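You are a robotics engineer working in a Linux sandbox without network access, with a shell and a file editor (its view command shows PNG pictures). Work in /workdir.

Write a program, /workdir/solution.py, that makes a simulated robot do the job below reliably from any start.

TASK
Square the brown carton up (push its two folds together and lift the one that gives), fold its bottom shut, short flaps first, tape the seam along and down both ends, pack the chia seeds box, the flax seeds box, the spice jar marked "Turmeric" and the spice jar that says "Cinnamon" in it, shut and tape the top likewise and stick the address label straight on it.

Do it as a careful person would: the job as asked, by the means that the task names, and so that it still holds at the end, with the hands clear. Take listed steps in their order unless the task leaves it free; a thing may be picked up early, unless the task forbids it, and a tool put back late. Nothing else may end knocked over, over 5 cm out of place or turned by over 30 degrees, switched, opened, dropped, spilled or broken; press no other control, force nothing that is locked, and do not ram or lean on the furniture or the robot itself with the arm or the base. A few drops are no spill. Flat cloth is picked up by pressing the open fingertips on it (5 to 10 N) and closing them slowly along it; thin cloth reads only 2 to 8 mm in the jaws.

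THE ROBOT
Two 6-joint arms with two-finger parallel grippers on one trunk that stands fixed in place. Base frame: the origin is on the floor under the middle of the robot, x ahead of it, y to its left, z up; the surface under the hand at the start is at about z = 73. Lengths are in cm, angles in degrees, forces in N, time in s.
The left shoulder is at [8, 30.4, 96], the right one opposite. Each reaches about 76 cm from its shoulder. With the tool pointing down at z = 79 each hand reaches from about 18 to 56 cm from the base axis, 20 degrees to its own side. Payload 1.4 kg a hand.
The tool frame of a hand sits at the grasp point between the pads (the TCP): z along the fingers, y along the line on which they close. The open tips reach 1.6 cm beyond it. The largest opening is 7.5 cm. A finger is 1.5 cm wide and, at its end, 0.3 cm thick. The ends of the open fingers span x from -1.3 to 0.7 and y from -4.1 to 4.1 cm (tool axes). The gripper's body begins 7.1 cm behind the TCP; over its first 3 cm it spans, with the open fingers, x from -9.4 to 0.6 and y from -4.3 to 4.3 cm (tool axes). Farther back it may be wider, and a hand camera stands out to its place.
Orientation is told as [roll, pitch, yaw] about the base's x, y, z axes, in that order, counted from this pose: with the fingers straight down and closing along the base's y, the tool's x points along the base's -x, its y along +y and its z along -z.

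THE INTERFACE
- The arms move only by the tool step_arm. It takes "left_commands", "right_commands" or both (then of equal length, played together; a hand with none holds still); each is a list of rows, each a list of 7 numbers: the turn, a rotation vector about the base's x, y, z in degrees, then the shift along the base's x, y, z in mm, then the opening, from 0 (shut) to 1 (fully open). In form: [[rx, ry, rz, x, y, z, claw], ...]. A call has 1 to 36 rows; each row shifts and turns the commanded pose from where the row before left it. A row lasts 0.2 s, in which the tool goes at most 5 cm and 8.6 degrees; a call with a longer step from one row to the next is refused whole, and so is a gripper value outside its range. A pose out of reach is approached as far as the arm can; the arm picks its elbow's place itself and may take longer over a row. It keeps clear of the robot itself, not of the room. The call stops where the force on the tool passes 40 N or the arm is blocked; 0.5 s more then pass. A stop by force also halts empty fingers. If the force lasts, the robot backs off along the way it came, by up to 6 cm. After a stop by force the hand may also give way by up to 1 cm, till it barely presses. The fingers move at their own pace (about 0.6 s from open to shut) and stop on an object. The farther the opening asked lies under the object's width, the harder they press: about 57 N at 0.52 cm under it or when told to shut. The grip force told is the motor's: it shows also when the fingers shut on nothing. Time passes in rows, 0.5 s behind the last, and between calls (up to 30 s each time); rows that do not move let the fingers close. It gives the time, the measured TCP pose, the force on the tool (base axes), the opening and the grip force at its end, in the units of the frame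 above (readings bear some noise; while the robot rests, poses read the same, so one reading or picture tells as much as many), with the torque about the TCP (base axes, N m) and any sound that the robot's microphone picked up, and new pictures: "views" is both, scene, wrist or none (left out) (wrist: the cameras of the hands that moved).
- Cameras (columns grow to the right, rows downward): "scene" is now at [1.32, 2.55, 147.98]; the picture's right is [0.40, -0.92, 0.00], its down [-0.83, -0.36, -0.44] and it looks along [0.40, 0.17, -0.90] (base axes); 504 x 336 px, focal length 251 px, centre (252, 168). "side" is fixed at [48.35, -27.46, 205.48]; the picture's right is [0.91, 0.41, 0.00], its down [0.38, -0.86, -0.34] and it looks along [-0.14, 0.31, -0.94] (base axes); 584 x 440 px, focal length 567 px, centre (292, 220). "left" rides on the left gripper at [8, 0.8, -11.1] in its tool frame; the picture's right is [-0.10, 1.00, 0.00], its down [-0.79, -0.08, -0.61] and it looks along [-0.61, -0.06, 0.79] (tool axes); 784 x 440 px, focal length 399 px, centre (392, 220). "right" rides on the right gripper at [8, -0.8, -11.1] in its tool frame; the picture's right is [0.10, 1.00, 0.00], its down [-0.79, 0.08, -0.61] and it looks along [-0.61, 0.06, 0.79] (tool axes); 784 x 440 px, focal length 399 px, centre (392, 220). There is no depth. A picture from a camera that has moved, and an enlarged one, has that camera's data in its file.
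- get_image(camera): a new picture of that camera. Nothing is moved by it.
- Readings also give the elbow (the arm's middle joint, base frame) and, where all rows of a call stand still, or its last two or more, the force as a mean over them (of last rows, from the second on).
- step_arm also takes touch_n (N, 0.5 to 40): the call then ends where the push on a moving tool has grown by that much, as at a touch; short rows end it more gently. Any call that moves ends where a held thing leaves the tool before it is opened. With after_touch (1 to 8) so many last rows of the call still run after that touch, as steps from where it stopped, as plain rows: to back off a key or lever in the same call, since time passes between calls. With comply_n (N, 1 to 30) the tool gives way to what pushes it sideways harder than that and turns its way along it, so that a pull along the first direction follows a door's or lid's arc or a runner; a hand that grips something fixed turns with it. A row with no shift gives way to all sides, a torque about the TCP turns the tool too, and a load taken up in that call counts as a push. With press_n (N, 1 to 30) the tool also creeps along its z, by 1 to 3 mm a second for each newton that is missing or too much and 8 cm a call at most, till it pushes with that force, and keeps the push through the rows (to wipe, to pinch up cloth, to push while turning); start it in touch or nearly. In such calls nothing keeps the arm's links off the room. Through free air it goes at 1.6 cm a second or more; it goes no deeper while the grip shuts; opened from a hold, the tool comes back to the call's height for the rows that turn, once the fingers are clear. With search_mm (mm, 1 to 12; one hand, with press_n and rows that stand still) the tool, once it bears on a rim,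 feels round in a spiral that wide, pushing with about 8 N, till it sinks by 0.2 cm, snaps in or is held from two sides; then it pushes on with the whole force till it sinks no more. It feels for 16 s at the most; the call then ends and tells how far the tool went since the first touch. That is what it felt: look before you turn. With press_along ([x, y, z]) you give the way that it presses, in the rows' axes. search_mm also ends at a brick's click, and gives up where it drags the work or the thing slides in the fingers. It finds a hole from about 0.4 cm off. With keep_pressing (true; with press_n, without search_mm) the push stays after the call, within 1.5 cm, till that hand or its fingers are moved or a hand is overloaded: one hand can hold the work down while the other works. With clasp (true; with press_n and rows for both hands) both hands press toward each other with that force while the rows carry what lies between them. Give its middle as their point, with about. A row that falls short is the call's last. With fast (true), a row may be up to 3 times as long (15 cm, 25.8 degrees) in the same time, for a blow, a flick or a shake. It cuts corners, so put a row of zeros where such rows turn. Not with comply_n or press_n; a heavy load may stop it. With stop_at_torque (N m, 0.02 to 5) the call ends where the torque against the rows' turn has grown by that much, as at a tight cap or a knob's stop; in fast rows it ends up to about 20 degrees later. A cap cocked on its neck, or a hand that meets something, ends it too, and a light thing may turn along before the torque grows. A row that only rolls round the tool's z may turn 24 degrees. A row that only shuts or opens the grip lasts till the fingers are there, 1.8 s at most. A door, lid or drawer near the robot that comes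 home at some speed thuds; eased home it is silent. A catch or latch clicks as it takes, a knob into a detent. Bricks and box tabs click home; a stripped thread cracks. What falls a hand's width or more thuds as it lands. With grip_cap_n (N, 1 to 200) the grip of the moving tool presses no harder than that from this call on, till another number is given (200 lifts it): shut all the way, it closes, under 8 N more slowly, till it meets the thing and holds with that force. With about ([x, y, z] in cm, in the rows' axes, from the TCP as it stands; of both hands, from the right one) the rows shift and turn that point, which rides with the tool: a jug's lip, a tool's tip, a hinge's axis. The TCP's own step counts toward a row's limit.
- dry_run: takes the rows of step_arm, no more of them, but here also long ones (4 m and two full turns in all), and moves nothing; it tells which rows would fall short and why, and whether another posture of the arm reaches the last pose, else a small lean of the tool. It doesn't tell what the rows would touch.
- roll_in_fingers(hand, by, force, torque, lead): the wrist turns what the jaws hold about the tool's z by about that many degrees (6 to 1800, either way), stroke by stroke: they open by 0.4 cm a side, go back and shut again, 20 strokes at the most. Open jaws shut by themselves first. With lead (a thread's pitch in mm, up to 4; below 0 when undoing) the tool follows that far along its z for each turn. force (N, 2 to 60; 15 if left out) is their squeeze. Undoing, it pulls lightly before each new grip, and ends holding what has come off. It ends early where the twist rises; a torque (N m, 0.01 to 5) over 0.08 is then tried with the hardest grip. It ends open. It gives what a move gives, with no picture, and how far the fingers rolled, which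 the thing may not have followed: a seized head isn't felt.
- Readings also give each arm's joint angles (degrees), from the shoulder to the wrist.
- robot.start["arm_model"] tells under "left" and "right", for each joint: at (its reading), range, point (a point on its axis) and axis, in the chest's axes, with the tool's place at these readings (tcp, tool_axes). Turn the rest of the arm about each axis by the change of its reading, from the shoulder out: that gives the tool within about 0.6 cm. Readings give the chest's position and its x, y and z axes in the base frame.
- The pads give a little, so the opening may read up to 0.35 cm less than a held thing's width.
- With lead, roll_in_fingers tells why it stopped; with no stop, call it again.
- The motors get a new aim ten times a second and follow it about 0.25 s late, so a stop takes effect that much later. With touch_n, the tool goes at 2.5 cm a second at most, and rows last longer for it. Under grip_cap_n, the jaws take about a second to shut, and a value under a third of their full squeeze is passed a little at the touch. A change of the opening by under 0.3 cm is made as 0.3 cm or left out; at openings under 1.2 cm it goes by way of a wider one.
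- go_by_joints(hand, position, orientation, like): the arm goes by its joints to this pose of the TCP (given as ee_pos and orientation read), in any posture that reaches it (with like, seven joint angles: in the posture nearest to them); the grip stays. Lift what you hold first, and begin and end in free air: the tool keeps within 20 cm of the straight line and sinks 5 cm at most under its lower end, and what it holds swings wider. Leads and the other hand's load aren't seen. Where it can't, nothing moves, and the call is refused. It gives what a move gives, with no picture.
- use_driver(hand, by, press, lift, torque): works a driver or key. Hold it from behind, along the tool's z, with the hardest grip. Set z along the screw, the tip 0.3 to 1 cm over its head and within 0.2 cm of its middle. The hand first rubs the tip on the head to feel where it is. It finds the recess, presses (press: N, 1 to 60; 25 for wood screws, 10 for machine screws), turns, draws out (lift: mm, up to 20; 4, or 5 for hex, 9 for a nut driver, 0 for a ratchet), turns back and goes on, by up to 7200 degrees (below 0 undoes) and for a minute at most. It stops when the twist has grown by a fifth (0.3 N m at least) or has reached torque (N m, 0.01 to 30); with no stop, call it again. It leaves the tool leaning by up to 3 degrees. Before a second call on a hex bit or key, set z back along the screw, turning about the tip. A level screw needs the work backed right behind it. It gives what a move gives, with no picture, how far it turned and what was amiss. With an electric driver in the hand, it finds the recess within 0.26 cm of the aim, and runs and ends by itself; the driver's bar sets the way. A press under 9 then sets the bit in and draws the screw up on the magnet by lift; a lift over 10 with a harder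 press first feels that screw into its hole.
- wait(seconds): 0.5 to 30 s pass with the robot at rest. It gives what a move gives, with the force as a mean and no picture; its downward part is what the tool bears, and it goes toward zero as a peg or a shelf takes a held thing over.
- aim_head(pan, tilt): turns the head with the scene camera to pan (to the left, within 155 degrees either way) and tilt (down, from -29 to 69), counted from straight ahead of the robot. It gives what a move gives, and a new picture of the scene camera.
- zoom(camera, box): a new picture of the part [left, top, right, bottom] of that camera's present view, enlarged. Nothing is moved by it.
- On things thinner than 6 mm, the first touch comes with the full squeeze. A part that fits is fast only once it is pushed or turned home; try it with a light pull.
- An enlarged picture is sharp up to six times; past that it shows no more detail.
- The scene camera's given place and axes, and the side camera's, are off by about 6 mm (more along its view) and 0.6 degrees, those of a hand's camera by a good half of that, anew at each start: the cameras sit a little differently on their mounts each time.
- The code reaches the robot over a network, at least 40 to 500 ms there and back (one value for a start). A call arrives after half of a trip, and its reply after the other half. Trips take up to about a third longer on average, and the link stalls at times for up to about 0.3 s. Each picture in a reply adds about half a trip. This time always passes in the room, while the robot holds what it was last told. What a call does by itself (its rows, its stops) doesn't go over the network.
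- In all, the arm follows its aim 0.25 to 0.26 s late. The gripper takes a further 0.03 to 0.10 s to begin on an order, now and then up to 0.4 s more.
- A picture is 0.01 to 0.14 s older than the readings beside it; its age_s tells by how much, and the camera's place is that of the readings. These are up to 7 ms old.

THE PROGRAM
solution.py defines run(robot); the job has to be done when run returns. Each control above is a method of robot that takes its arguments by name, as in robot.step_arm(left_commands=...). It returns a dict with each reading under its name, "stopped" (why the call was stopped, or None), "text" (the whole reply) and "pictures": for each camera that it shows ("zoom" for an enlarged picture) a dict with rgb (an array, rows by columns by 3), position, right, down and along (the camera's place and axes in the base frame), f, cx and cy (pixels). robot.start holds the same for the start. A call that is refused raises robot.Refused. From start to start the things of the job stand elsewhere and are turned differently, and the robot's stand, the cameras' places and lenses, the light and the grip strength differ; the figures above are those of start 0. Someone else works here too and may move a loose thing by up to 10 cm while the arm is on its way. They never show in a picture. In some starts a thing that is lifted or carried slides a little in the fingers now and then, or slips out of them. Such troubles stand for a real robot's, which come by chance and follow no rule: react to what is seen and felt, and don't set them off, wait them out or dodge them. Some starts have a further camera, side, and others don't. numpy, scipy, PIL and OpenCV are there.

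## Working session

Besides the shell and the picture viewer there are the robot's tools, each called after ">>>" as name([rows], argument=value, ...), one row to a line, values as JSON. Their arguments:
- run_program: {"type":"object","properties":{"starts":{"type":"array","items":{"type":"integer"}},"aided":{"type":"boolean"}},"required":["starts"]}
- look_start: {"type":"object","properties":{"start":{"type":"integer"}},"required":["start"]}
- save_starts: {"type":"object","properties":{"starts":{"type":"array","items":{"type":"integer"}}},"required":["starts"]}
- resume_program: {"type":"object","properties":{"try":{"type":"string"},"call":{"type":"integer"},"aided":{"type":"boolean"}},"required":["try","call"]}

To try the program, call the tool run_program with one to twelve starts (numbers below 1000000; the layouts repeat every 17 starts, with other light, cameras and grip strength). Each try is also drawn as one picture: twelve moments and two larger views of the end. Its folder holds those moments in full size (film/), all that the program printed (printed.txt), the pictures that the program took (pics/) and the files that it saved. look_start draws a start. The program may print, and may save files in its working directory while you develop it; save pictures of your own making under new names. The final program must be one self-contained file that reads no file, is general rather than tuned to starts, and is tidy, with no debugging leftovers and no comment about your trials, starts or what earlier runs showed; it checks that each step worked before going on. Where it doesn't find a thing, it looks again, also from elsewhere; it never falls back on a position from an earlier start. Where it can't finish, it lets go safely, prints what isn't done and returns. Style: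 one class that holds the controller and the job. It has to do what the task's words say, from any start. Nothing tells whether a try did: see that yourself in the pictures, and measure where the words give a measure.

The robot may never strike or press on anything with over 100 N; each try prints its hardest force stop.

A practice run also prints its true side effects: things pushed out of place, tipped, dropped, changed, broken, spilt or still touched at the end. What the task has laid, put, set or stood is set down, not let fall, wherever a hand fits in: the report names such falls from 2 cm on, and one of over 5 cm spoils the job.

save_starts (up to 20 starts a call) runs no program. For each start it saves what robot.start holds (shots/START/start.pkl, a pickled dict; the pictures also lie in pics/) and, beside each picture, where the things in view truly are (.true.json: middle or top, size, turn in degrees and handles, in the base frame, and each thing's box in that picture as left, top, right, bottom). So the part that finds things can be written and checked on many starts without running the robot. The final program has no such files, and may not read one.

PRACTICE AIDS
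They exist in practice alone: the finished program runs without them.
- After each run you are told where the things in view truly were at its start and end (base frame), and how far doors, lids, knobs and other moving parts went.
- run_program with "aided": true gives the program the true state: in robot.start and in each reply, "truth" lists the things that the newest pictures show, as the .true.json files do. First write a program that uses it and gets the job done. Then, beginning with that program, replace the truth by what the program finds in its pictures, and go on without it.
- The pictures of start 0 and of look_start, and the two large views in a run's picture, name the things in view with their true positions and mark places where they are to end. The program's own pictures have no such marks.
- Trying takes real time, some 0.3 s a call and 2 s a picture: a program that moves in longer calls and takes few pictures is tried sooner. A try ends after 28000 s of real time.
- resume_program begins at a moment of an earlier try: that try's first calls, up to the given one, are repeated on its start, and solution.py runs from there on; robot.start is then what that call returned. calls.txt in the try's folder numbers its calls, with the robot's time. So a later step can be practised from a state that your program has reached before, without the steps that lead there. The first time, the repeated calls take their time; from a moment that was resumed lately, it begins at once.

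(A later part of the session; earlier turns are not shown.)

View /workdir/runs/100_start167/film.png

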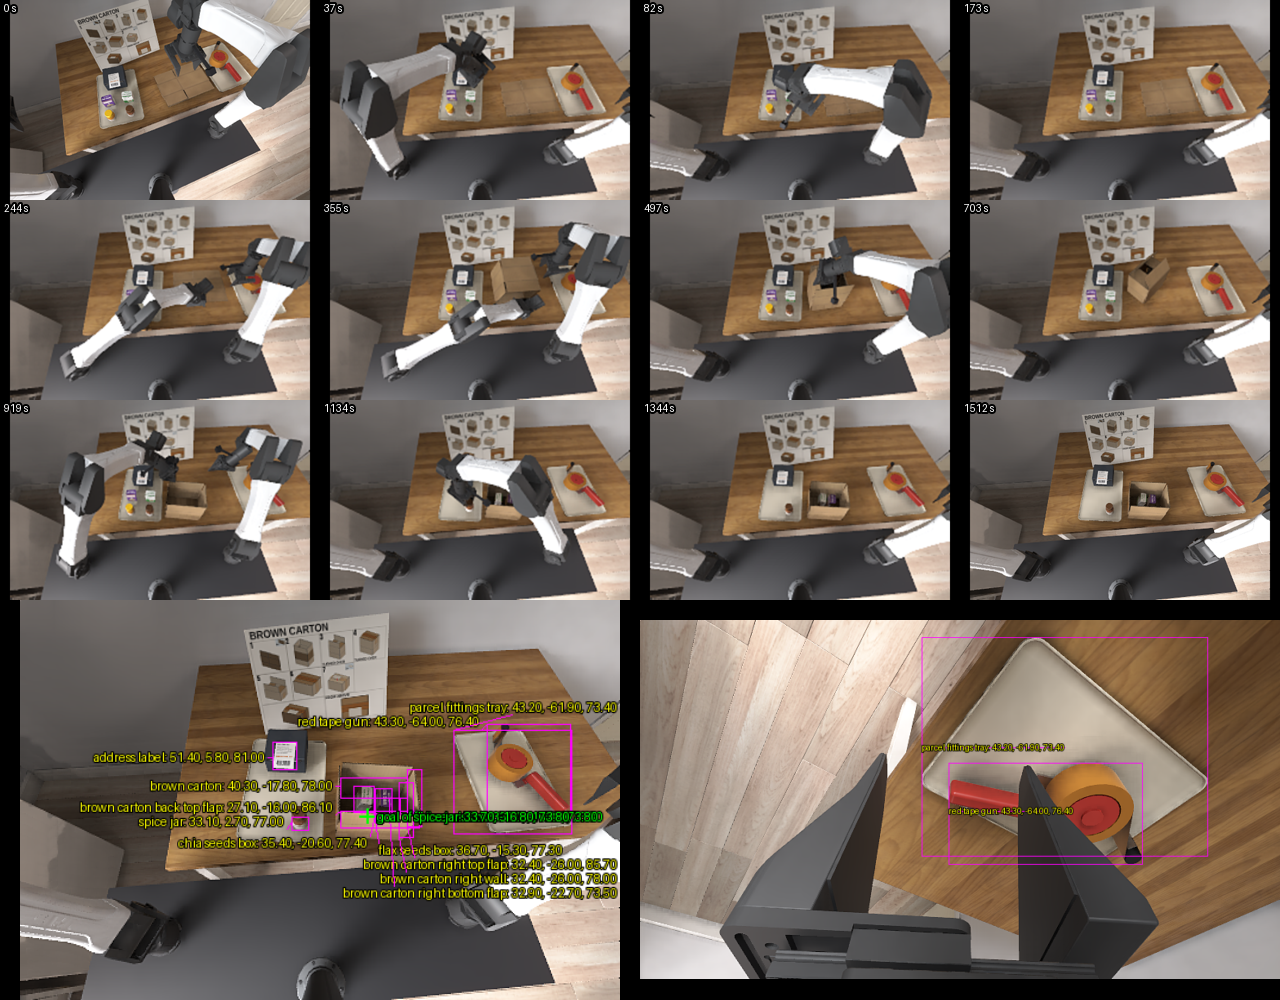

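```bash
cd /workdir && cat > dev/jar.py <<'EOF'
def run(robot):
    b = Dev(robot); b.first, b.last = 10, 11; b.verbose = False
    send = b.send
    def logged(targets, options):
        r = send(targets, dict(options, views='both') if b.on else options)
        if b.on:
            inv = np.linalg.inv(b.carton['frame'])
            print(b.n, 'tip', apply(inv, b.fingertip('right')).round(1), 'w %.1f' % b.width('right'),
                  [(apply(inv, np.array(t['centre'])).round(1).tolist(), t['tilt']) for t in b.truth if t['name'].startswith('spice jar')][:2])
        return r
    b.on = False; b.send = logged
    cg = b.carry_goods
    def carry(name, hand, *a):
        b.on = hand == 'right'; cg(name, hand, *a)
    b.carry_goods = carry
    b.pack('turmeric jar')
    try: b.pack('cinnamon jar')
    except Trouble as e: print(e)
EOF
./build dev/jar.py runs/100_start167/st_0370*
```

```text
(no output)
```

>>> resume_program(try="100_start167", call=370, aided=true)

```text
start 167: the program ran to its end; ended at 1169 s after 62 calls; force stops 0; side effects: none; picture: runs/101_start167/film.png
truly, at the start (base frame, cm): brown carton middle [39.9, -26.1, 73.2], turned -88.0 degrees; chia seeds box middle [42.0, 12.3, 77.2], turned -93.0 degrees; brown carton inside top [35.7, -26.2, 79.9], turned -88.0 degrees; flax seeds box middle [40.7, 1.6, 77.2], turned -102.0 degrees; spice jar middle [33.5, 13.1, 77.0], turned -87.0 degrees; spice jar middle [32.2, 2.7, 77.0], turned -105.0 degrees; address label middle [51.4, 5.8, 81.0], turned -97.0 degrees; brown carton left bottom flap middle [32.1, -23.8, 73.8], turned to 0.0 degrees (shut 90.0, open 0.0); brown carton front bottom flap middle [31.8, -26.3, 73.2], turned to -0.0 degrees (shut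 90.0, open 0.0); brown carton left wall middle [39.8, -23.6, 73.8], turned to 2.0 degrees (shut 90.0, open 0.0); brown carton back bottom flap middle [32.2, -39.3, 74.0], turned to 0.0 degrees (shut 90.0, open 0.0); brown carton back wall middle [40.3, -39.1, 74.0], turned to 178.0 degrees (shut 90.0, open 0.0); brown carton left top flap middle [47.6, -23.3, 73.8], turned to 0.0 degrees (shut 90.0, open 0.0); brown carton front top flap middle [48.1, -25.8, 73.2], turned to -0.0 degrees (shut 90.0, open 0.0); lid middle [32.2, 2.7, 79.9], turned -105.0 degrees; lid middle [33.5, 13.1, 79.9], turned -87.0 degrees
truly, at the end (base frame, cm): brown carton middle [40.7, -16.9, 78.0], turned -100.0 degrees; chia seeds box middle [35.7, -19.6, 77.4], turned 168.0 degrees; brown carton inside top [34.2, -15.7, 73.8], turned -100.0 degrees; flax seeds box middle [36.9, -13.3, 77.4], turned -12.0 degrees; spice jar middle [29.7, -18.1, 77.2], turned -113.0 degrees; spice jar middle [31.5, -11.9, 77.2], turned -173.0 degrees; address label middle [51.4, 5.8, 81.0], turned -97.0 degrees; brown carton right top flap middle [32.5, -24.8, 85.7], turned to -0.0 degrees (shut 90.0, open 0.0); red tape gun middle [43.3, -64.0, 76.4], turned 20.0 degrees; parcel fittings tray middle [43.2, -61.9, 73.4], turned -89.0 degrees; brown carton right wall middle [32.5, -24.8, 78.0], turned to 89.4 degrees (shut 90.0, open 0.0); lid middle [29.7, -18.1, 80.2], turned -113.0 degrees; brown carton back top flap middle [27.6, -14.7, 86.1], turned to 0.2 degrees (shut 90.0, open 0.0)
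truly, parts that move: brown carton left bottom flap turns from 90 (shut) to 0 (open) degrees: 0 at the start, 0 to 111.3 on the way, 89.9 at the end; brown carton front bottom flap turns from 90 (shut) to 0 (open) degrees: -0 at the start, -0.6 to 90.4 on the way, 90.2 at the end; brown carton left wall turns from 90 (shut) to 0 (open) degrees: 2 at the start, 2 to 135 on the way, 89.4 at the end; brown carton back bottom flap turns from 90 (shut) to 0 (open) degrees: 0 at the start, -13.8 to 90.4 on the way, 90.2 at the end; brown carton back wall turns from 90 (shut) to 0 (open) degrees: 178 at the start, 45 to 178 on the way, 90.6 at the end; brown carton left top flap turns from 90 (shut) to 0 (open) degrees: 0 at the start, 0 to 0 on the way, 0 at the end; brown carton front top flap turns from 90 (shut) to 0 (open) degrees: -0 at the start, -12 to 3.4 on the way, 0.9 at the end; brown carton back top flap turns from 90 (shut) to 0 (open) degrees: 0 at the start, 0 to 2.8 on the way, 0.2 at the end
8 [([2.9, -4.5, 4.3], 1), ([-17.9, -5.8, -1.2], 0)]
403 tip [ 3.4 -3.4  3.5] w 3.8 [([3.2, -4.5, 1.6], 1), ([-17.9, -5.8, -1.2], 0)]
404 tip [ 3.3 -3.3  1.9] w 3.8 [([3.2, -4.4, 0.0], 1), ([-17.9, -5.8, -1.2], 0)]
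405 tip [ 3.2 -3.2  1. ] w 3.8 [([3.1, -4.3, -0.9], 1), ([-17.9, -5.8, -1.2], 0)]
   down [ 0.15  0.01 -0.06]
406 tip [ 3.4 -3.4  0.9] w 4.8 [([3.0, -4.3, -1.0], 0), ([-17.9, -5.8, -1.2], 0)]
407 tip [ 3.5 -3.7 13.8] w 4.8 [([3.0, -4.3, -1.0], 0), ([-17.9, -5.8, -1.2], 0)]
408 tip [41.6 -6.5 20. ] w 4.8 [([3.0, -4.3, -1.0], 0), ([-17.9, -5.8, -1.2], 0)]
  m q=1.14 at [ 34.5 -16.   78.2] yaw -101.2 skew 90 up [ 1. -3. -2.  0.] [410]  C=[40.7, -16.9, 78.0] yaw -100.0 tilt 90 rightB=90 rightW=89
   cinnamon jar True right 0.54 [-0.09 -0.   -1.  ] [ 31.7  -12.04  73.7 ]
411 tip [41.6 -6.4 20. ] w 6.2 [([3.0, -4.3, -1.0], 0), ([-17.9, -5.9, -1.2], 0)]
412 tip [-18.1  -5.5   5.6] w 6.2 [([3.0, -4.3, -1.0], 0), ([-17.9, -5.9, -1.2], 0)]
   check [ 0.08 -0.11  0.02] 0.42 259.18
415 tip [-18.   -5.4   5.5] w 6.2 [([3.0, -4.3, -1.0], 0), ([-17.9, -5.9, -1.2], 0)]
416 tip [-18.1  -5.1   2.1] w 6.2 [([3.0, -4.3, -1.0], 0), ([-17.9, -5.9, -1.2], 0)]
417 tip [-17.9  -5.1   0.9] w 6.2 [([3.0, -4.3, -1.0], 0), ([-17.9, -5.9, -1.2], 0)]
418 tip [-17.8  -5.2   0.7] w 3.8 [([3.0, -4.3, -1.0], 0), ([-17.9, -5.8, -1.2], 1)]
   width 3.83 [-0.08 -0.15 -0.19]
419 tip [-17.6  -5.5   7.3] w 3.8 [([3.0, -4.3, -1.0], 0), ([-17.7, -6.0, 5.5], 1)]
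420 tip [-3.3 -3.7 18.4] w 3.8 [([3.0, -4.3, -1.0], 0), ([-3.5, -4.5, 16.7], 2)]
421 tip [-3.3 -3.7 18.4] w 3.8 [([3.0, -4.3, -1.0], 0), ([-3.5, -4.5, 16.7], 1)]
422 tip [-3.3 -3.4 14.3] w 3.8 [([3.0, -4.3, -1.0], 0), ([-3.5, -4.0, 12.5], 2)]
423 tip [-3.3 -3.4 10.1] w 3.8 [([3.0, -4.3, -1.0], 0), ([-3.4, -3.9, 8.4], 2)]
424 tip [-3.2 -3.5  5.9] w 3.8 [([3.0, -4.3, -1.0], 0), ([-3.3, -4.0, 4.2], 1)]
425 tip [-3.5 -3.3  3.7] w 3.8 [([3.0, -4.3, -1.0], 0), ([-3.5, -3.7, 2.0], 2)]
426 tip [-3.3 -3.4  2. ] w 3.8 [([3.0, -4.3, -1.0], 0), ([-3.4, -3.9, 0.3], 2)]
427 tip [-3.4 -3.4  0.9] w 3.8 [([3.0, -4.3, -1.0], 0), ([-3.4, -3.8, -0.9], 2)]
   down [ 0.05  0.05 -0.17]
428 tip [-3.4 -3.5  0.8] w 4.8 [([3.0, -4.3, -1.0], 0), ([-3.4, -3.7, -1.0], 0)]
429 tip [-2.9 -3.6 13.7] w 4.8 [([3.0, -4.3, -1.0], 0), ([-3.4, -3.7, -1.0], 0)]
430 tip [41.7 -6.4 20.3] w 4.8 [([3.0, -4.3, -1.0], 0), ([-3.4, -3.7, -1.0], 0)]
  m q=1.12 at [ 34.5 -16.   78.2] yaw -101.2 skew 90 up [ 1. -3. -2.  0.] [432]  C=[40.7, -16.9, 78.0] yaw -100.0 tilt 90 rightW=89
```

```bash
cd /workdir && cat > dev/jar2.py <<'EOF'
def run(robot):
    b = Dev(robot); inv = np.linalg.inv(b.carton['frame'])
    def show(tag):
        b.call('step_arm', right_commands=[[0] * 6 + [b.o]], views='both')
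        print(tag, 'tip', apply(inv, b.fingertip('right')).round(1), 'z', (inv @ b.hand_pose('right'))[:3, 2].round(2), 'w %.1f' % b.width('right'),
              [(apply(inv, np.array(t['centre'])).round(1).tolist(), t['tilt']) for t in b.truth if t['name'].startswith(('spice jar', 'lid'))])
    b.o = 0 if b.width('right') < 4.2 else b.width('right') / 7.5
    show('now')
    if b.o == 0:
        b.o = 4.8 / 7.5; b.call('step_arm', right_commands=[[0] * 6 + [b.o]] * 3); show('open')
    for _ in range(3):
        b.call('step_arm', right_commands=[[0] * 5 + [15, b.o]]); show('up')
EOF
./build dev/jar2.py runs/100_start167/st_0370*
```

```text
(no output)
```

>>> resume_program(try="100_start167", call=406, aided=true)

```text
start 167: the program ran to its end; ended at 1113 s after 7 calls; force stops 0; side effects: none; picture: runs/102_start167/film.png
truly, at the start (base frame, cm): brown carton middle [39.9, -26.1, 73.2], turned -88.0 degrees; chia seeds box middle [42.0, 12.3, 77.2], turned -93.0 degrees; brown carton inside top [35.7, -26.2, 79.9], turned -88.0 degrees; flax seeds box middle [40.7, 1.6, 77.2], turned -102.0 degrees; spice jar middle [33.5, 13.1, 77.0], turned -87.0 degrees; spice jar middle [32.2, 2.7, 77.0], turned -105.0 degrees; address label middle [51.4, 5.8, 81.0], turned -97.0 degrees; brown carton left bottom flap middle [32.1, -23.8, 73.8], turned to 0.0 degrees (shut 90.0, open 0.0); brown carton front bottom flap middle [31.8, -26.3, 73.2], turned to -0.0 degrees (shut 90.0, open 0.0); brown carton left wall middle [39.8, -23.6, 73.8], turned to 2.0 degrees (shut 90.0, open 0.0); brown carton back bottom flap middle [32.2, -39.3, 74.0], turned to 0.0 degrees (shut 90.0, open 0.0); brown carton back wall middle [40.3,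 -39.1, 74.0], turned to 178.0 degrees (shut 90.0, open 0.0); brown carton left top flap middle [47.6, -23.3, 73.8], turned to 0.0 degrees (shut 90.0, open 0.0); brown carton front top flap middle [48.1, -25.8, 73.2], turned to -0.0 degrees (shut 90.0, open 0.0); lid middle [32.2, 2.7, 79.9], turned -105.0 degrees; lid middle [33.5, 13.1, 79.9], turned -87.0 degrees
truly, at the end (base frame, cm): brown carton middle [40.7, -16.9, 78.0], turned -100.0 degrees; chia seeds box middle [35.7, -19.6, 77.4], turned 168.0 degrees; flax seeds box middle [36.9, -13.3, 77.4], turned -12.0 degrees; spice jar middle [30.0, -18.0, 77.2], turned -112.0 degrees; spice jar middle [32.2, 2.7, 77.0], turned -105.0 degrees; address label middle [51.4, 5.8, 81.0], turned -97.0 degrees; lid middle [30.0, -18.0, 80.2], turned -112.0 degrees; brown carton back top flap middle [27.6, -14.7, 86.1], turned to 1.1 degrees (shut 90.0, open 0.0); brown carton right top flap middle [32.5, -24.8, 85.7], turned to -0.0 degrees (shut 90.0, open 0.0); brown carton back wall middle [27.5, -14.7, 78.0], turned to 90.6 degrees (shut 90.0, open 0.0); brown carton right wall middle [32.5, -24.8, 78.0], turned to 89.4 degrees (shut 90.0, open 0.0); brown carton front top flap middle [40.7, -16.9, 86.1], turned to 0.9 degrees (shut 90.0, open 0.0); brown carton back bottom flap middle [30.8, -15.2, 73.2], turned to 90.2 degrees (shut 90.0, open 0.0); brown carton right bottom flap middle [33.1, -21.6, 73.6], turned to 89.9 degrees (shut 90.0, open 0.0); brown carton left top flap middle [35.8, -6.8, 85.7], turned to 0.0 degrees (shut 90.0, open 0.0); brown carton front bottom flap middle [37.5, -16.3, 73.2], turned to 90.2 degrees (shut 90.0, open 0.0)
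truly, parts that move: brown carton left bottom flap turns from 90 (shut) to 0 (open) degrees: 0 at the start, 0 to 89.9 on the way, 89.9 at the end; brown carton front bottom flap turns from 90 (shut) to 0 (open) degrees: -0 at the start, -0 to 90.3 on the way, 90.2 at the end; brown carton left wall turns from 90 (shut) to 0 (open) degrees: 2 at the start, 2 to 89.4 on the way, 89.4 at the end; brown carton back bottom flap turns from 90 (shut) to 0 (open) degrees: 0 at the start, 0 to 90.3 on the way, 90.2 at the end; brown carton back wall turns from 90 (shut) to 0 (open) degrees: 178 at the start, 90.6 to 178 on the way, 90.6 at the end; brown carton left top flap turns from 90 (shut) to 0 (open) degrees: 0 at the start, 0 to 0 on the way, 0 at the end; brown carton front top flap turns from 90 (shut) to 0 (open) degrees: -0 at the start, -0 to 0.9 on the way, 0.9 at the end; brown carton right top flap turns from 90 (shut) to 0 (open) degrees: -0 at the start, -0 to -0 on the way, -0 at the end
now tip [ 3.3 -3.3  0.8] z [ 0.    0.17 -0.99] w 4.9 [([2.8, -3.9, -1.0], 0), ([-17.9, -5.8, -1.2], 0), ([2.8, -3.9, 2.1], 0)]
up tip [ 3.4 -3.4  2.1] z [ 0.01  0.16 -0.99] w 4.9 [([2.8, -4.0, -1.0], 0), ([-17.9, -5.8, -1.2], 0), ([2.8, -4.0, 2.1], 0)]
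up tip [ 3.3 -3.3  3.6] z [ 0.    0.16 -0.99] w 4.9 [([2.8, -4.0, -1.0], 0), ([-17.9, -5.8, -1.2], 0), ([2.8, -4.0, 2.1], 0)]
up tip [ 3.3 -3.3  5. ] z [ 0.    0.16 -0.99] w 4.9 [([2.8, -4.0, -1.0], 0), ([-17.9, -5.8, -1.2], 0), ([2.8, -4.0, 2.1], 0)]
```

```bash
cd /workdir && cat > dev/jar2.py <<'EOF'
def run(robot):
    b = Dev(robot); inv = np.linalg.inv(b.carton['frame'])
    def show(tag):
        b.call('get_image', camera='right')
        print(tag, 'tip', apply(inv, b.fingertip('right')).round(1), 'z', (inv @ b.hand_pose('right'))[:3, 2].round(2), 'w %.1f' % b.width('right'),
              [(apply(inv, np.array(t['centre'])).round(1).tolist(), t['tilt']) for t in b.truth if t['name'].startswith(('spice jar', 'lid'))])
    show('now')
EOF
./build dev/jar2.py runs/100_start167/st_0409*
```

```text
(no output)
```

>>> resume_program(try="100_start167", call=422, aided=true)

```text
start 167: the program ran to its end; ended at 1147 s after 1 calls; force stops 0; side effects: kit cinnamon/cap is still touched; picture: runs/103_start167/film.png
truly, at the start (base frame, cm): brown carton middle [39.9, -26.1, 73.2], turned -88.0 degrees; chia seeds box middle [42.0, 12.3, 77.2], turned -93.0 degrees; brown carton inside top [35.7, -26.2, 79.9], turned -88.0 degrees; flax seeds box middle [40.7, 1.6, 77.2], turned -102.0 degrees; spice jar middle [33.5, 13.1, 77.0], turned -87.0 degrees; spice jar middle [32.2, 2.7, 77.0], turned -105.0 degrees; address label middle [51.4, 5.8, 81.0], turned -97.0 degrees; brown carton left bottom flap middle [32.1, -23.8, 73.8], turned to 0.0 degrees (shut 90.0, open 0.0); brown carton front bottom flap middle [31.8, -26.3, 73.2], turned to -0.0 degrees (shut 90.0, open 0.0); brown carton left wall middle [39.8, -23.6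, 73.8], turned to 2.0 degrees (shut 90.0, open 0.0); brown carton back bottom flap middle [32.2, -39.3, 74.0], turned to 0.0 degrees (shut 90.0, open 0.0); brown carton back wall middle [40.3, -39.1, 74.0], turned to 178.0 degrees (shut 90.0, open 0.0); brown carton left top flap middle [47.6, -23.3, 73.8], turned to 0.0 degrees (shut 90.0, open 0.0); brown carton front top flap middle [48.1, -25.8, 73.2], turned to -0.0 degrees (shut 90.0, open 0.0); lid middle [32.2, 2.7, 79.9], turned -105.0 degrees; lid middle [33.5, 13.1, 79.9], turned -87.0 degrees
truly, at the end (base frame, cm): brown carton middle [40.7, -16.9, 78.0], turned -100.0 degrees; chia seeds box middle [35.7, -19.6, 77.4], turned 168.0 degrees; flax seeds box middle [36.9, -13.3, 77.4], turned -12.0 degrees; spice jar middle [29.9, -15.8, 77.1], turned -117.0 degrees; spice jar middle [31.2, -11.9, 86.7], turned -174.0 degrees; address label middle [51.4, 5.8, 81.0], turned -97.0 degrees; lid middle [31.2, -11.9, 89.6], turned -174.0 degrees; brown carton back top flap middle [27.6, -14.7, 86.1], turned to 1.1 degrees (shut 90.0, open 0.0); brown carton left top flap middle [35.8, -6.8, 85.7], turned to 0.0 degrees (shut 90.0, open 0.0); brown carton front top flap middle [40.7, -16.9, 86.1], turned to 0.9 degrees (shut 90.0, open 0.0); brown carton back wall middle [27.5, -14.7, 78.0], turned to 90.6 degrees (shut 90.0, open 0.0); brown carton right top flap middle [32.5, -24.8, 85.7], turned to -0.0 degrees (shut 90.0, open 0.0); brown carton left wall middle [35.8, -6.8, 78.0], turned to 89.4 degrees (shut 90.0, open 0.0); brown carton left bottom flap middle [35.2, -10.0, 73.6], turned to 89.9 degrees (shut 90.0, open 0.0); brown carton back bottom flap middle [30.8, -15.2, 73.2], turned to 90.2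 degrees (shut 90.0, open 0.0); brown carton right wall middle [32.5, -24.8, 78.0], turned to 89.4 degrees (shut 90.0, open 0.0)
truly, parts that move: brown carton left bottom flap turns from 90 (shut) to 0 (open) degrees: 0 at the start, 0 to 89.9 on the way, 89.9 at the end; brown carton front bottom flap turns from 90 (shut) to 0 (open) degrees: -0 at the start, -0 to 90.2 on the way, 90.2 at the end; brown carton left wall turns from 90 (shut) to 0 (open) degrees: 2 at the start, 2 to 89.4 on the way, 89.4 at the end; brown carton back bottom flap turns from 90 (shut) to 0 (open) degrees: 0 at the start, 0 to 90.2 on the way, 90.2 at the end; brown carton back wall turns from 90 (shut) to 0 (open) degrees: 178 at the start, 90.6 to 178 on the way, 90.6 at the end; brown carton left top flap turns from 90 (shut) to 0 (open) degrees: 0 at the start, 0 to 0 on the way, 0 at the end; brown carton front top flap turns from 90 (shut) to 0 (open) degrees: -0 at the start, -0 to 0.9 on the way, 0.9 at the end; brown carton back top flap turns from 90 (shut) to 0 (open) degrees: 1.1 at the start, 1.1 to 1.1 on the way, 1.1 at the end
now tip [-3.3 -3.4 10.2] z [ 0.02  0.08 -1.  ] w 3.8 [([0.7, -4.6, -1.1], 34), ([-3.4, -4.0, 8.5], 1), ([-3.4, -4.0, 11.4], 1)]
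```

```bash
cd /workdir && sed -n '/00look/,/02stan/p' runs/100_start172/log.txt | grep -v "found\|confirm\|overlap" | cut -c1-130 | head -40; for s in 168 169; do grep -B7 -A8 TROUBLE runs/100_start$s/log.txt | grep -v "found\|confirm\|overlap" | cut -c1-150; echo; done; grep -h "slide" runs/100_start*/log.txt | tr -d '\n'
```

```text
[66] 00looktablover t=146 real=224 cpu=30
   pinned 0.54 0.15
  m q=1.36 at [47.7 -8.6 79.8] yaw -94.2 skew 18 up [-0.  0. -0. -0.] [105]  
   slide 4.00 5.00
  m q=1.32 at [47.6 -8.3 79.8] yaw -93.0 skew 90 up [-0. -0.  0. -0.] [117]  
[117] 01squaup t=320 real=364 cpu=36
  m q=1.19 at [ 40.3 -15.1  84.3] yaw -85.8 skew 85 up [ 0. -1.  2. -0.] [130]  
[130] 02stanbottup t=356 real=396 cpu=38
  m q=1.35 at [ 50.2 -16.8  79.8] yaw -91.8 skew 91 up [ 0. -0.  0.  0.] [120]  
[120] 01squaup t=376 real=358 cpu=36
[130] in ['set_upright', 'stand_up', 'take_flap']
   TROUBLE did not get hold of the flap
  SEARCH q=1.29 at [ 47.9 -16.4  79.8] yaw -114.4 skew 69 up [-0. -0. -0.  0.] [144]  

  m q=1.35 at [ 48.1 -13.   79.8] yaw -83.2 skew 91 up [ 0.  0.  0. -0.] [134]  
[134] 01squaup t=429 real=437 cpu=41
[144] in ['set_upright', 'stand_up', 'take_flap']
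   TROUBLE did not get hold of the flap
  SEARCH q=1.36 at [ 45.4 -12.6  79.8] yaw -104.2 skew 71 up [ 0. -0. -0. -0.] [158]  

   slide 0.00 5.00   slide 0.00 5.00   slide 0.00 0.00   slide 0.00 0.00   slide 1.00 1.00   slide 0.00 0.00   slide 0.00 5.00   slide 0.00 4.73   slide 0.00 0.00   slide 0.00 5.00   slide 0.00 5.00   slide 0.00 5.00   slide 0.00 3.74   slide 4.00 5.00   slide 4.00 4.00   slide 0.00 5.00   slide 5.50 5.50   slide 5.00 5.00   slide 0.00 0.28
```

```bash
cd /workdir && cat src/i_fold.py; grep -n "def take_flap" -A22 src/h_carry.py
```

```text
    # ------------------------------------------------------------ folding the flaps

    def with_flaps(self, angles, *walls):
        """The carton's states with these upper flaps at each of the angles."""
        chosen = np.isin(range(4), walls)
        return [dict(self.carton, upper=np.where(chosen, angle, self.carton['upper'])) for angle in angles]

    def fold_short_flaps(self, limit):
        """Pushes both short flaps in at once, so that the pushes cancel, as far as the limit allows."""
        first = self.carton['upper'][[RIGHT, LEFT]].min()
        pushed = np.linspace(first, limit, 10)
        angles = np.r_[first - 25, first - 25, pushed, np.linspace(limit, .55 * limit, 4)[1:], .55 * limit]
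        lifts = np.r_[5, np.zeros(len(angles) - 2), 7]
        panels = moving_panels(self.with_flaps(np.maximum(angles, first), RIGHT, LEFT))
        lean, slant, roll = grid([20, 28, 35, 45], [-.1, .15, .35], [0, 30, -30, 60, -60, 90, -90, 180])
        ways, pushes, other = {}, {}, ()
        for hand, wall in ('left', LEFT), ('right', RIGHT):
            flaps = flap_frame(self.carton, wall, angles)
            inwards = wall_frames(self.carton)[wall][:3, 1]
            along = np.outer(sin(lean), inwards) - np.outer(cos(lean), Z) + np.outer(slant, self.carton['frame'][:3, 1])
            tips = apply(flaps, (0, -.7, 5.3)) + np.outer(lifts, Z)
            grips = tool(along, -inwards, np.zeros(3)) @ turn(Z, roll)
            ways[hand] = self.choose('fold the short flaps', hand, shift(tips) @ grips[:, None],
                                     self.obstacles(['carton']) + list(panels.values()),
                                     abs(lean - 35) / 40 + abs(slant - .15) + abs(sin(roll)) / 2, opening=0, tips=8, other=other)
            other = self.along(hand, ways[hand], 0)
            forces = 4.5 * np.minimum((pushed - first) / 20, 1)[:, None] * flaps[2:12, :3, 1]
            pushes[hand] = [pushing(frame, force) for frame, force in zip(ways[hand][2:], forces)]
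        for hand, way in ways.items():
            self.travel(hand, way[0], 0, hold=0)
        self.confirm_carton()
        self.follow({hand: way[1:2] for hand, way in ways.items()}, step=1.5)
        self.follow(pushes, step=.8)
        self.call('wait', seconds=8)
        self.follow({hand: way[12:] for hand, way in ways.items()}, step=1.5)
        self.carton, = self.with_flaps([.63 * limit], RIGHT, LEFT)

    def hold_short_flaps(self):
        """Presses both short flaps down with the open right fingers, on the near side of the seam. Returns the way out."""
        across, lean, side = grid([-1.6, -2.2, -2.8], [10, 16, 22, 28], [1, -1])
        grips = tool(np.outer(sin(lean), Y) - np.outer(cos(lean), Z), np.outer(side, Y), np.outer(across, Y))
        ways = carton_top(self.carton) @ shift(np.outer([9, 4, 2, -.6], Z)) @ grips[:, None]
        panels = carton_panels(self.with_flaps([120], RIGHT, LEFT)[0])
        way = self.choose('hold the short flaps', 'right', ways, self.obstacles(['carton']) + list(panels.values()),
                          abs(across + 2.8) + abs(lean - 22) / 20, opening=FULL_OPENING, tips=2, other=())
        self.park('left')
        self.travel('right', way[0], FULL_OPENING, hold=0)
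        self.move('right', way[1], way[2], pushing(way[3], -7 * Z), step=.8, hold=2)
        self.carton, = self.with_flaps([92], RIGHT, LEFT)
        return way[2::-1]

    def turn_flap(self, hand, wall, ways, rating, cost, gap, torque):
        """Pinches a flap and turns it about its crease, on which the hand presses; it is held a while to take the bend."""
        crease = flap_frame(self.carton, wall, 0)

        def turns(way):
            at = apply(np.linalg.inv(way[2]) @ crease, apply(np.linalg.inv(crease), way[2][:3, 3])[0] * X)
            return [pushing(frame, -down * Z, at, -share * torque * crease[:3, 0])
                    for frame, down, share in zip(way[2:], [6] * 6 + [3, 0], [0] + [1] * 5 + [.4, 0])]

        way = ways[self.best('fold a flap', rating, cost, lambda k: {hand: [*ways[k], *turns(ways[k])]})]
        self.take_flap(hand, way, gap)
        self.move(hand, *turns(way)[:6])
        self.call('wait', seconds=6)
        self.move(hand, *turns(way)[6:])
        self.leave_flap(hand, way)

    def tuck_short_flap(self, wall):
        """Bends a short flap in between the long ones, where it keeps the open tube from shearing."""
        states = self.with_flaps(np.r_[np.linspace(self.carton['upper'][wall], 52, 6), 42, 30], wall)
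        ways, rating, along, depth, lean = self.flap_grips('right', wall, states, 3.2)
        self.turn_flap('right', wall, ways, rating, abs(along) / 20 + depth / 5 + abs(lean) / 200, 3.2, 24)
        self.carton = states[-1]

    def spread_long_flap(self, wall):
        """Bends a long flap outwards a little; while it leans in, its ends bar the way of the short ones."""
        states = self.with_flaps(np.r_[np.linspace(self.carton['upper'][wall], -24, 6), -15, -6], wall)
        ways, rating, along, depth, _ = self.flap_grips('left', wall, states, 2.6)
        self.turn_flap('left', wall, ways, rating, abs(along) / 20 + depth / 5, 2.6, -30)
        self.carton = states[-1]

    def fold_long_flap(self, wall):
        """Takes a long flap by its left end and turns it down."""
        first = self.carton['upper'][wall]
        gap = 3.2 if first < 20 else 2.4
        states = [dict(state, upper=np.maximum(state['upper'], (-90, 105, -90, 105)))
                  for state in self.with_flaps(np.r_[np.linspace(first, 75, 6), 60, 45], wall)]
        ways, rating, along, depth, lean = self.flap_grips('left', wall, states, gap, brush=.3)
        rating = np.where((abs(along) > 5) & (along * lean < 0), rating, -1)
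        if self.carton['upper'][(wall + 2) % 4] < 20:
            cost = depth / 8 - abs(along) / 2 - abs(lean) / 15  # keeps the gripper's body beyond the other flap's end
        else:
            cost = depth / 4 + abs(abs(along) - 7) / 10 + abs(abs(lean) - 62) / 60
        self.turn_flap('left', wall, ways, rating, cost, gap, 35)
        self.carton, = self.with_flaps([42], wall)

    def shut_short_flaps(self):
        """Folds both short flaps until they stay bent in far enough for the long ones to go over them."""
        for _ in range(8):
            if self.carton['upper'][[RIGHT, LEFT]].min() > 48:
                return
            if abs(wrap(yaw_of(self.carton['frame']) + 87, 180)) > 22:
                self.place_carton(*self.free_place(*FOLDING_PLACE))
            self.face_carton(-90)
            upright = [wall for wall in (RIGHT, LEFT) if self.carton['upper'][wall] < 16]
            leaning = [wall for wall in (NEAR, FAR) if self.carton['upper'][wall] > (1.5 if self.whim else 3.7)]
            if upright and leaning:
                self.spread_long_flap(leaning[0])
            elif upright and self.carton['lower'].min() < 80:
                self.tuck_short_flap(upright[0])
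            else:
                self.fold_short_flaps(102)
            self.check_carton(flaps=(4, 12, 4, 12))
        raise Trouble('the short flaps do not stay in')

    def shut_long_flaps(self):
        """Turns the carton for taping and folds the long flaps over the short ones."""
        for _ in range(7):
            self.place_carton(*self.free_place(*TAPING_PLACE))
            near, right, far, left = self.carton['upper']
            if min(near, far) > 28 and near + far > 68:
                return
            if min(right, left) < 72 and max(near, far) < 20:
                way_out = self.hold_short_flaps()
                self.fold_long_flap(FAR)
                self.move('right', *way_out)
            else:
                self.fold_long_flap(NEAR if near < far else FAR)
            self.check_carton(flaps=(5, 6, 5, 6))
        raise Trouble('the long flaps do not stay in')
80:    def take_flap(self, hand, way, gap):
81-        self.travel(hand, way[0], gap, hold=0)
82-        self.confirm_carton()
83-        self.move(hand, way[1], step=1.2)
84-        self.move(hand, way[2], opening=0, step=.3, hold=5, grip_cap_n=25)
85-        if not .08 < self.width(hand) < .7:
86-            self.leave_flap(hand, way[1::-1], gap)
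87-            raise Trouble('did not get hold of the flap')
88-
89-    def leave_flap(self, hand, way, gap=2.):
90-        self.move(hand, way[-2], step=1, hold=0)
91-        self.grip(hand, gap, hold=2)
92-        self.move(hand, way[-1], step=1.5, hold=0)
93-
94-    def carton_grips(self, hand, wall, states):
95-        """Ways to hold the carton by a long flap through states, their rating and cost, and the opening to come in with.
96-
97-        The flap of a lying carton is bent up a little, as the wrist cannot come in level.
98-        """
99-        gap = 3.4 if lying(self.carton) else 2.6
100-        for bend in (10, 15, 20) if lying(self.carton) else (0,):
101-            bent = [dict(state, upper=state['upper'] - bend * (abs(state['frame'][2, 2]) < .1) * np.eye(4)[wall])
102-                    for state in states]
```

```bash
cd /workdir && for s in $(seq 165 176); do echo -n "$s: "; grep -h "^   check" runs/100_start$s/log.txt | awk '{gsub(/[\[\]]/," "); printf "(%s %s) ", $2, $3}'; echo -n " | "; sed -n '/00look/,/01squa/p' runs/100_start$s/log.txt | grep "slide\| m q" | sed 's/.*at \[ *\([0-9.]*\) *\([-0-9.]*\).*skew \([0-9]*\).*/\2:\3/; s/  *slide/S/' | tr '\n' ' '; echo; done; grep -B14 -A10 TROUBLE runs/100_start172/log.txt | grep -v "found\|confirm\|overlap" | cut -c1-130; sed -n 94,170p src/h_carry.py
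```

```text
165: (-0.27 -0.23) (0.03 0.) (0.5 0.2) (-0.02 -0.08) (0.98 0.64)  | -9.:19 S 0.00 5.00 -10.6:88 
166: (-0.6 -0.48) (-0.59 -0.63) (-0.4 -0.24) (0.24 -0.4) (-0.01 -0.01)  | -7.1:18 S 0.00 5.00 -8.3:88 
167: (-0.34 -0.05) (-0.13 0.01) (0.07 -0.23) (0.07 -0.06) (0.01 -0.1) (0.25 -0.24) (0.06 -0.04) (0.01 -0.1) (0.02 -0.11)  | -21.6:19 S 0.00 0.00 -21.5:69 S 0.00 0.00 -21.4:91 
168: (-0.09 0.03) (0.08 -0.36) (-0.04 0.1) (-0.01 0.03) (0.38 0.) (0.19 0.03) (0.18 0.3) (0.01 0.)  | -16.9:19 S 1.00 1.00 -16.8:91 
169: (-0.15 -0.17) (-0.09 -0.) (0.43 0.09) (0.63 0.22) (0.94 1.05)  | -9.1:18 S 0.00 5.00 -11.3:82 S 0.00 4.73 -13.:91 
170: (0.12 -0.19) (0.1 -0.17) (0.15 0.11) (0.28 -0.03) (0.14 0.03) (-0.03 0.19) (0. -0.01)  | -4.6:18 S 0.00 5.00 -6.5:87 
171: (0.03 -0.02) (-0.17 -0.06) (0.08 -0.15) (-0.06 0.02) (0.05 -0.23)  | -9.:18 S 0.00 5.00 -10.5:83 S 0.00 5.00 -12.3:85 S 0.00 3.74 -13.3:90 
172: (-0.09 0.01) (0.13 -0.17) (-0.05 -0.08) (0.22 0.02) (0.45 0.13) (0.14 0.05)  | -8.6:18 S 4.00 5.00 -8.3:90 
173: (-0.13 -0.09) (-0.08 -0.01) (0.08 -0.) (-0.29 -0.03) (-0.07 0.09) (0.15 0.03)  | -12.4:17 S 4.00 4.00 -13.9:91 
174: (-0.21 -0.19) (-0.18 -0.07) (0.44 0.27) (0.04 -0.04) (-0.05 -0.01) (0.1 -0.)  | -5.7:18 S 0.00 5.00 -7.6:87 
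175: (-0.06 0.) (-0.01 0.03) (0.51 -0.04) (0.11 -0.13) (0.19 0.)  | -12.8:19 S 5.50 5.50 -12.9:85 S 5.00 5.00 -12.3:89 
176: (-0.07 -0.15) (0.08 -0.15) (0.49 0.23) (0.35 -0.08) (0.04 -0.16) (0. 0.03)  | -15.7:17 S 0.00 0.28 -15.5:91 
  m q=1.41 at [ 48.2 -18.5  79.8] yaw -76.8 skew 90 up [-0.  0. -0. -0.] [307]  
  m q=1.41 at [ 48.2 -18.5  79.8] yaw -76.8 skew 90 up [-0.  0. -0. -0.] [314]  
  m q=1.40 at [ 48.2 -18.6  79.8] yaw -77.2 skew 90 up [-0.  0. -0.  0.] [321]  
  m q=1.40 at [ 48.2 -18.6  79.8] yaw -77.2 skew 90 up [-0.  0. -0.  0.] [328]  
  m q=1.40 at [ 48.2 -18.6  79.8] yaw -77.2 skew 90 up [-0.  0. -0.  0.] [335]  
[335] in ['set_upright', 'align_carton']
   TROUBLE could not lay the carton straight
  SEARCH q=1.41 at [ 48.2 -18.6  79.8] yaw -77.1 skew 90 up [-0.  0. -0.  0.] [348]  
  m q=1.41 at [ 48.2 -18.6  79.8] yaw -77.3 skew 90 up [-0.  0. -0.  0.] [355]  
--
  m q=1.42 at [ 48.2 -18.7  79.8] yaw -78.2 skew 90 up [-0. -0. -0.  0.] [363]  
  m q=1.43 at [ 48.2 -18.7  79.8] yaw -78.3 skew 90 up [-0. -0. -0.  0.] [370]  
  m q=1.43 at [ 48.2 -18.7  79.8] yaw -78.5 skew 90 up [-0.  0. -0.  0.] [377]  
  m q=1.42 at [ 48.2 -18.7  79.8] yaw -78.6 skew 90 up [-0.  0. -0.  0.] [384]  
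  m q=1.43 at [ 48.3 -18.8  79.8] yaw -79.1 skew 90 up [-0. -0. -0. -0.] [392]  
[392] in ['set_upright', 'align_carton']
   TROUBLE could not lay the carton straight
  SEARCH q=1.44 at [ 48.3 -18.8  79.8] yaw -79.0 skew 90 up [-0.  0. -0. -0.] [405]  
  m q=1.43 at [ 48.3 -18.8  79.8] yaw -79.4 skew 90 up [-0.  0. -0. -0.] [412]  
--
  m q=1.42 at [ 48.3 -18.8  79.8] yaw -79.5 skew 90 up [-0. -0. -0.  0.] [419]  
  m q=1.42 at [ 48.4 -18.8  79.8] yaw -79.7 skew 90 up [-0. -0. -0.  0.] [426]  
  m q=1.43 at [ 48.2 -18.8  79.8] yaw -79.7 skew 90 up [-0. -0. -0.  0.] [433]  
  m q=1.42 at [ 48.2 -18.8  79.8] yaw -79.9 skew 90 up [-0. -0. -0.  0.] [440]  
  m q=1.42 at [ 48.3 -18.9  79.8] yaw -80.4 skew 90 up [-0. -0. -0. -0.] [447]  
[447] in ['set_upright', 'align_carton']
   TROUBLE could not lay the carton straight
  SEARCH q=1.42 at [ 48.3 -18.9  79.8] yaw -80.3 skew 90 up [-0. -0. -0. -0.] [460]  
  m q=1.40 at [ 48.4 -18.9  79.8] yaw -80.7 skew 90 up [-0. -0. -0. -0.] [468]  
    def carton_grips(self, hand, wall, states):
        """Ways to hold the carton by a long flap through states, their rating and cost, and the opening to come in with.

        The flap of a lying carton is bent up a little, as the wrist cannot come in level.
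        """
        gap = 3.4 if lying(self.carton) else 2.6
        for bend in (10, 15, 20) if lying(self.carton) else (0,):
            bent = [dict(state, upper=state['upper'] - bend * (abs(state['frame'][2, 2]) < .1) * np.eye(4)[wall])
                    for state in states]
            ways, rating, along, depth, _ = self.flap_grips(hand, wall, bent, gap, 4.5 * sin(bend))
            if rating.max() > .3:
                break
        return ways, rating, abs(along) / 20 + depth / 5, gap

    def stand_up(self, x, y, yaw):
        """Lifts the lying carton by its uppermost near flap and stands it on its far end."""
        start = self.carton['frame']
        twist = wrap(yaw - yaw_of(start))
        share = np.linspace(0, 1, 10)[1:]
        middles = start[:2, 3] + np.outer(share**2, (x, y) - start[:2, 3])
        frames = [shift(1.5 * Z) @ resting(self.carton, turn(Z, twist * t**2) @ turn(start[:3, 0], -90 * t) @ start, *middle)
                  for t, middle in zip(share, middles)]
        states = [dict(self.carton, frame=frame) for frame in (start, *frames, shift(-1.7 * Z) @ frames[-1])]
        ways, rating, cost, gap = self.carton_grips('left', uppermost(self.carton), states)
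        way = ways[self.best('stand the carton up', rating, cost, lambda k: {'left': ways[k]})]
        self.take_flap('left', way, gap)
        self.move('left', *way[3:-2], step=1.5, hold=2)
        self.carton = dict(self.carton, frame=shift(.2 * Z) @ states[-1]['frame'])
        self.leave_flap('left', way)

    def lead_carton(self, offset, twist):
        """Leads the standing carton by one of its long flaps through as much of a shift and a turn as a hand can."""
        holds = []
        for share in 1, .6, .35:
            states = [moved(self.carton, t * np.r_[offset, 0], t * twist) for t in np.linspace(0, share, 6)]
            for hand, wall in itertools.product(SIDE, (NEAR, FAR)):
                grips = self.carton_grips(hand, wall, states)
                holds.append((min(grips[1].max(), .6) + share / 3, hand, states[-1], grips))
            if max(hold[0] for hold in holds) > .6:
                break
        _, hand, last, (ways, rating, cost, gap) = max(holds, key=lambda hold: hold[0])
        way = ways[self.best('move the carton', rating, cost, lambda k: {hand: ways[k]})]
        self.take_flap(hand, way, gap)
        self.move(hand, *shift(.3 * Z) @ way[3:-2], step=1, hold=2)
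        self.carton = last
        self.leave_flap(hand, way)

    def free_place(self, x, y, yaw):
        """The place nearest to a wished one at which the carton stands clear of the trays and the table's edge."""
        u, v = grid(np.linspace(-1, 1, 7), np.linspace(-1, 1, 7))
        rim = np.column_stack([u * (LENGTH / 2 + BOARD), v * (WIDTH / 2 + BOARD), 0 * u])
        places = np.column_stack(grid(x + np.arange(-4, 12, .5), y + np.arange(-14, 10, .5), [yaw]))
        room = np.minimum(self.floor_room(places, rim), apply(standing(*places.T), rim)[..., 0].min(1) - self.table_edge)
        return places[np.argmin(np.linalg.norm(places[:, :2] - (x, y), axis=1) + 20 * np.maximum(2.2 - room, 0))]

    def place_carton(self, x, y, yaw):
        """Brings the standing carton to a place; once it is shut, it need not be as close."""
        shut = self.carton['upper'].min() > 78
        for attempt in range(5):
            start = self.carton['frame']
            offset, twist = (x, y) - start[:2, 3], wrap(yaw - yaw_of(start), 180)
            slack = 1.5 + .3 * attempt + .8 * shut
            if np.linalg.norm(offset) < 1.2 * slack and abs(twist) < 3.5 * slack:
                self.face_carton(yaw)
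                return
            if shut:
                self.drag_carton(np.r_[start[:2, 3], yaw_of(start)] + np.linspace(0, np.r_[offset, twist], 9))
            else:
                self.lead_carton(offset, twist)
            self.check_carton(flaps=8 * (self.carton['upper'] > 10) * (not shut))
        raise Trouble('could not bring the carton to its place')

    def face_carton(self, yaw):
        """Names the standing carton's walls so that its yaw is near the given one."""
        carton = self.carton
        if abs(wrap(yaw_of(carton['frame']) - yaw)) > 90:
            self.carton = dict(moved(carton, yaw=180), upper=np.roll(carton['upper'], 2), lower=np.roll(carton['lower'], 2))
```

```bash
cd /workdir && sed -n 1,79p src/h_carry.py; sed -n '118,132p' runs/100_start168/calls.txt | tr '\n' ';'; cat > dev/su.py <<'EOF'
def run(robot):
    b = Dev(robot); b.verbose = True
    follow = b.follow
    def logged(ways, **o):
        r = follow(ways, **o)
        inv = np.linalg.inv(c0['frame']); h = 'left'
        print('tip', apply(inv, b.fingertip(h)).round(1), 'aim', apply(inv @ b.aim[h][0], TIP * Z).round(1), 'w %.1f' % b.width(h), end=' '); b.tell()
        return r
    c0 = b.carton; b.follow = logged
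    try: b.set_upright(FOLDING_PLACE)
    except Trouble as e: print(e)
EOF
./build dev/su.py runs/100_start168/st_0120*
```

```text
    # ------------------------------------------------------------ moving the carton between two fingertips

    def carry_carton(self, frames, axle):
        """Tilts the carton through poses with a fingertip on each end wall; axle is their middle in the carton's frame.

        The hands turn along for most of the way; for the rest the carton swings about the fingertips.
        """
        frames = np.concatenate([frames[:1], frames[:1], frames, frames[-1:], frames[-1:]])
        gaps = np.r_[3.5, 2.2, np.full(len(frames) - 4, .25), 2.2, 3.5]
        lifts = np.r_[4, np.zeros(len(frames) - 2), 4]
        panels = moving_panels([dict(self.carton, frame=frame) for frame in frames])
        obstacles = self.obstacles(['carton']) + list(panels.values())
        yaws = np.unwrap(yaw_of(frames), period=360)
        tilts = np.degrees(np.arccos(frames[:, 2, 2].clip(0, 1)))
        lean, swing, roll, lag, turned = grid([30, 42, 54, 66], [15, 35, 55, 75], np.arange(0, 360, 30), [0, .4], [90, 75, 60, 45])
        ways, other = {}, ()
        for hand, side in SIDE.items():
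            points = axle - np.outer(side * (LENGTH / 2 + BOARD + gaps), X)
            tips = (frames[:, :3, :3] @ points[..., None])[..., 0] + frames[:, :3, 3] + np.outer(lifts, Z)
            grips = tool(np.outer(side * sin(lean), X) - np.outer(cos(lean), Z), -Y, np.zeros(3)) @ turn(Z, roll)
            headings = turn(Z, yaws - np.outer(lag, yaws - yaws[-1])) @ turn(X, swing[:, None] - np.minimum(tilts, turned[:, None]))
            cost = abs(lean - 45) / 50 + abs(swing - 45) / 150 + lag / 2 + np.interp(turned, (45, 60, 90), (.8, .2, 0))
            ways[hand] = self.choose('take hold of the carton', hand, shift(tips) @ headings @ grips[:, None],
                                     obstacles, cost, opening=0, tips=6, other=other)
            other = self.along(hand, ways[hand], 0)
        for hand, way in ways.items():
            self.travel(hand, way[0], 0, hold=0)
        self.confirm_carton()
        pushes = {hand: [pushing(place, 6 * SIDE[hand] * frame[:3, 0]) for place, frame in zip(way[2:-2], frames[2:-2])]
                  for hand, way in ways.items()}
        self.follow({hand: way[1:3] for hand, way in ways.items()}, step=.8)
        self.follow({hand: way[:1] for hand, way in pushes.items()}, hold=2)
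        self.follow(pushes, step=1, hold=2)
        self.follow({hand: way[-3:] for hand, way in ways.items()}, step=1)

    def tumble_carton(self, x, y):
        """Tips the standing carton a quarter turn away from the robot and sets it down at a place."""
        start = self.carton['frame']
        level = turn(Z, wrap(-90 - yaw_of(start))) @ start
        tilts, lifts = [0, 12, 24, 36, 48, 60, 70, 80, 90], [.8, 1, 1, 1, 1, .6, 0, -.3, -.3]
        middles = np.interp(tilts, (0, 60, 90), (min(start[0, 3], x), x - 2.5, x))
        frames = [shift(lift * Z) @ resting(self.carton, turn(Y, tilt) @ level, middle, y)
                  for tilt, lift, middle in zip(tilts, lifts, middles)]
        self.carry_carton(np.array([start, shift(.8 * Z) @ start, *frames]), -2.5 * Y)
        self.carton = tipped(dict(self.carton, frame=level), x, y)

    # ------------------------------------------------------------ holding the carton by a flap

    def flap_grips(self, hand, wall, states, gap, aside=0., brush=0.):
        """Rows of poses that take an upper flap between the fingers, go with it through states and leave it.

        The hand comes in so far aside of the flap's first place, and may brush other flaps by so much.
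        Returns the rows, their rating and where they grip.
        """
        half = (WIDTH if wall % 2 else LENGTH) / 2
        places = np.r_[1 - half, np.linspace(2 - half, half - 2, 9), half - 1]
        place, depth, lean, side = grid(places, [3.7, 4.5, 5.2], np.arange(-75, 76, 7.5), [1, -1])
        along = np.outer(sin(lean), X) - np.outer(cos(lean), Z)
        middle = np.column_stack([place, np.full(len(place), -BOARD / 2), depth])
        grips = tool(along, np.cross(np.outer(side, Y), along), middle + TIP * along)
        flap = box(np.eye(4), (-half, -BOARD, -HEIGHT), (half, 0, FLAP))
        free = (box_distance(apply(grips, HAND_BALLS[:, :3]), flap) - HAND_BALLS[:, 3]).min(1) > .4
        free &= abs(place + TIP * sin(lean)) < half - 2.2 + 2 * (abs(place) < half - 1.5)
        backs = np.arange(3, 14, .5)
        drawn = apply(grips[:, None] @ shift(-backs[:, None] * Z), FINGER_BALLS[:, :2] @ np.array([X, Z]))
        back = backs[((box_distance(drawn, flap) - FINGER_BALLS[:, 2]).min(-1) < 1).sum(1).clip(0, len(backs) - 1)]
        states = [states[0], states[0], *states, states[-1], states[-1]]
        flaps = np.array([flap_frame(state, wall, state['upper'][wall]) for state in states])
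        flaps[:2] = flaps[:2] @ shift(aside * Y)
        ways = flaps @ grips[free, None]
        ways[:, [0, -1]] = ways[:, [0, -1]] @ shift(-back[free, None, None] * Z)
        panels = [panel for name, panel in moving_panels(states).items() if name != ('upper', wall)]
        openings = np.r_[gap, gap, np.full(len(states) - 4, BOARD), 2, 2]
        rating = self.rate(hand, ways, self.obstacles(['carton']), opening=openings, tips=4)
        hopeful = rating > -.2
        rating[hopeful] = np.minimum(rating[hopeful], self.rate(hand, ways[hopeful], panels, opening=openings, tips=4, other=()) + brush)
        return ways, rating, place[free], depth[free], lean[free]

118 372.7 s step_arm;119 376.4 s step_arm;120 376.8 s zoom;121 379.1 s dry_run;122 380.7 s step_arm;123 385.8 s step_arm;124 390.4 s step_arm;125 390.8 s zoom;126 393.9 s step_arm;127 396.6 s step_arm;128 397.9 s step_arm;129 399.6 s step_arm;130 401.7 s step_arm;131 403.0 s step_arm;132 405.5 s step_arm;
```

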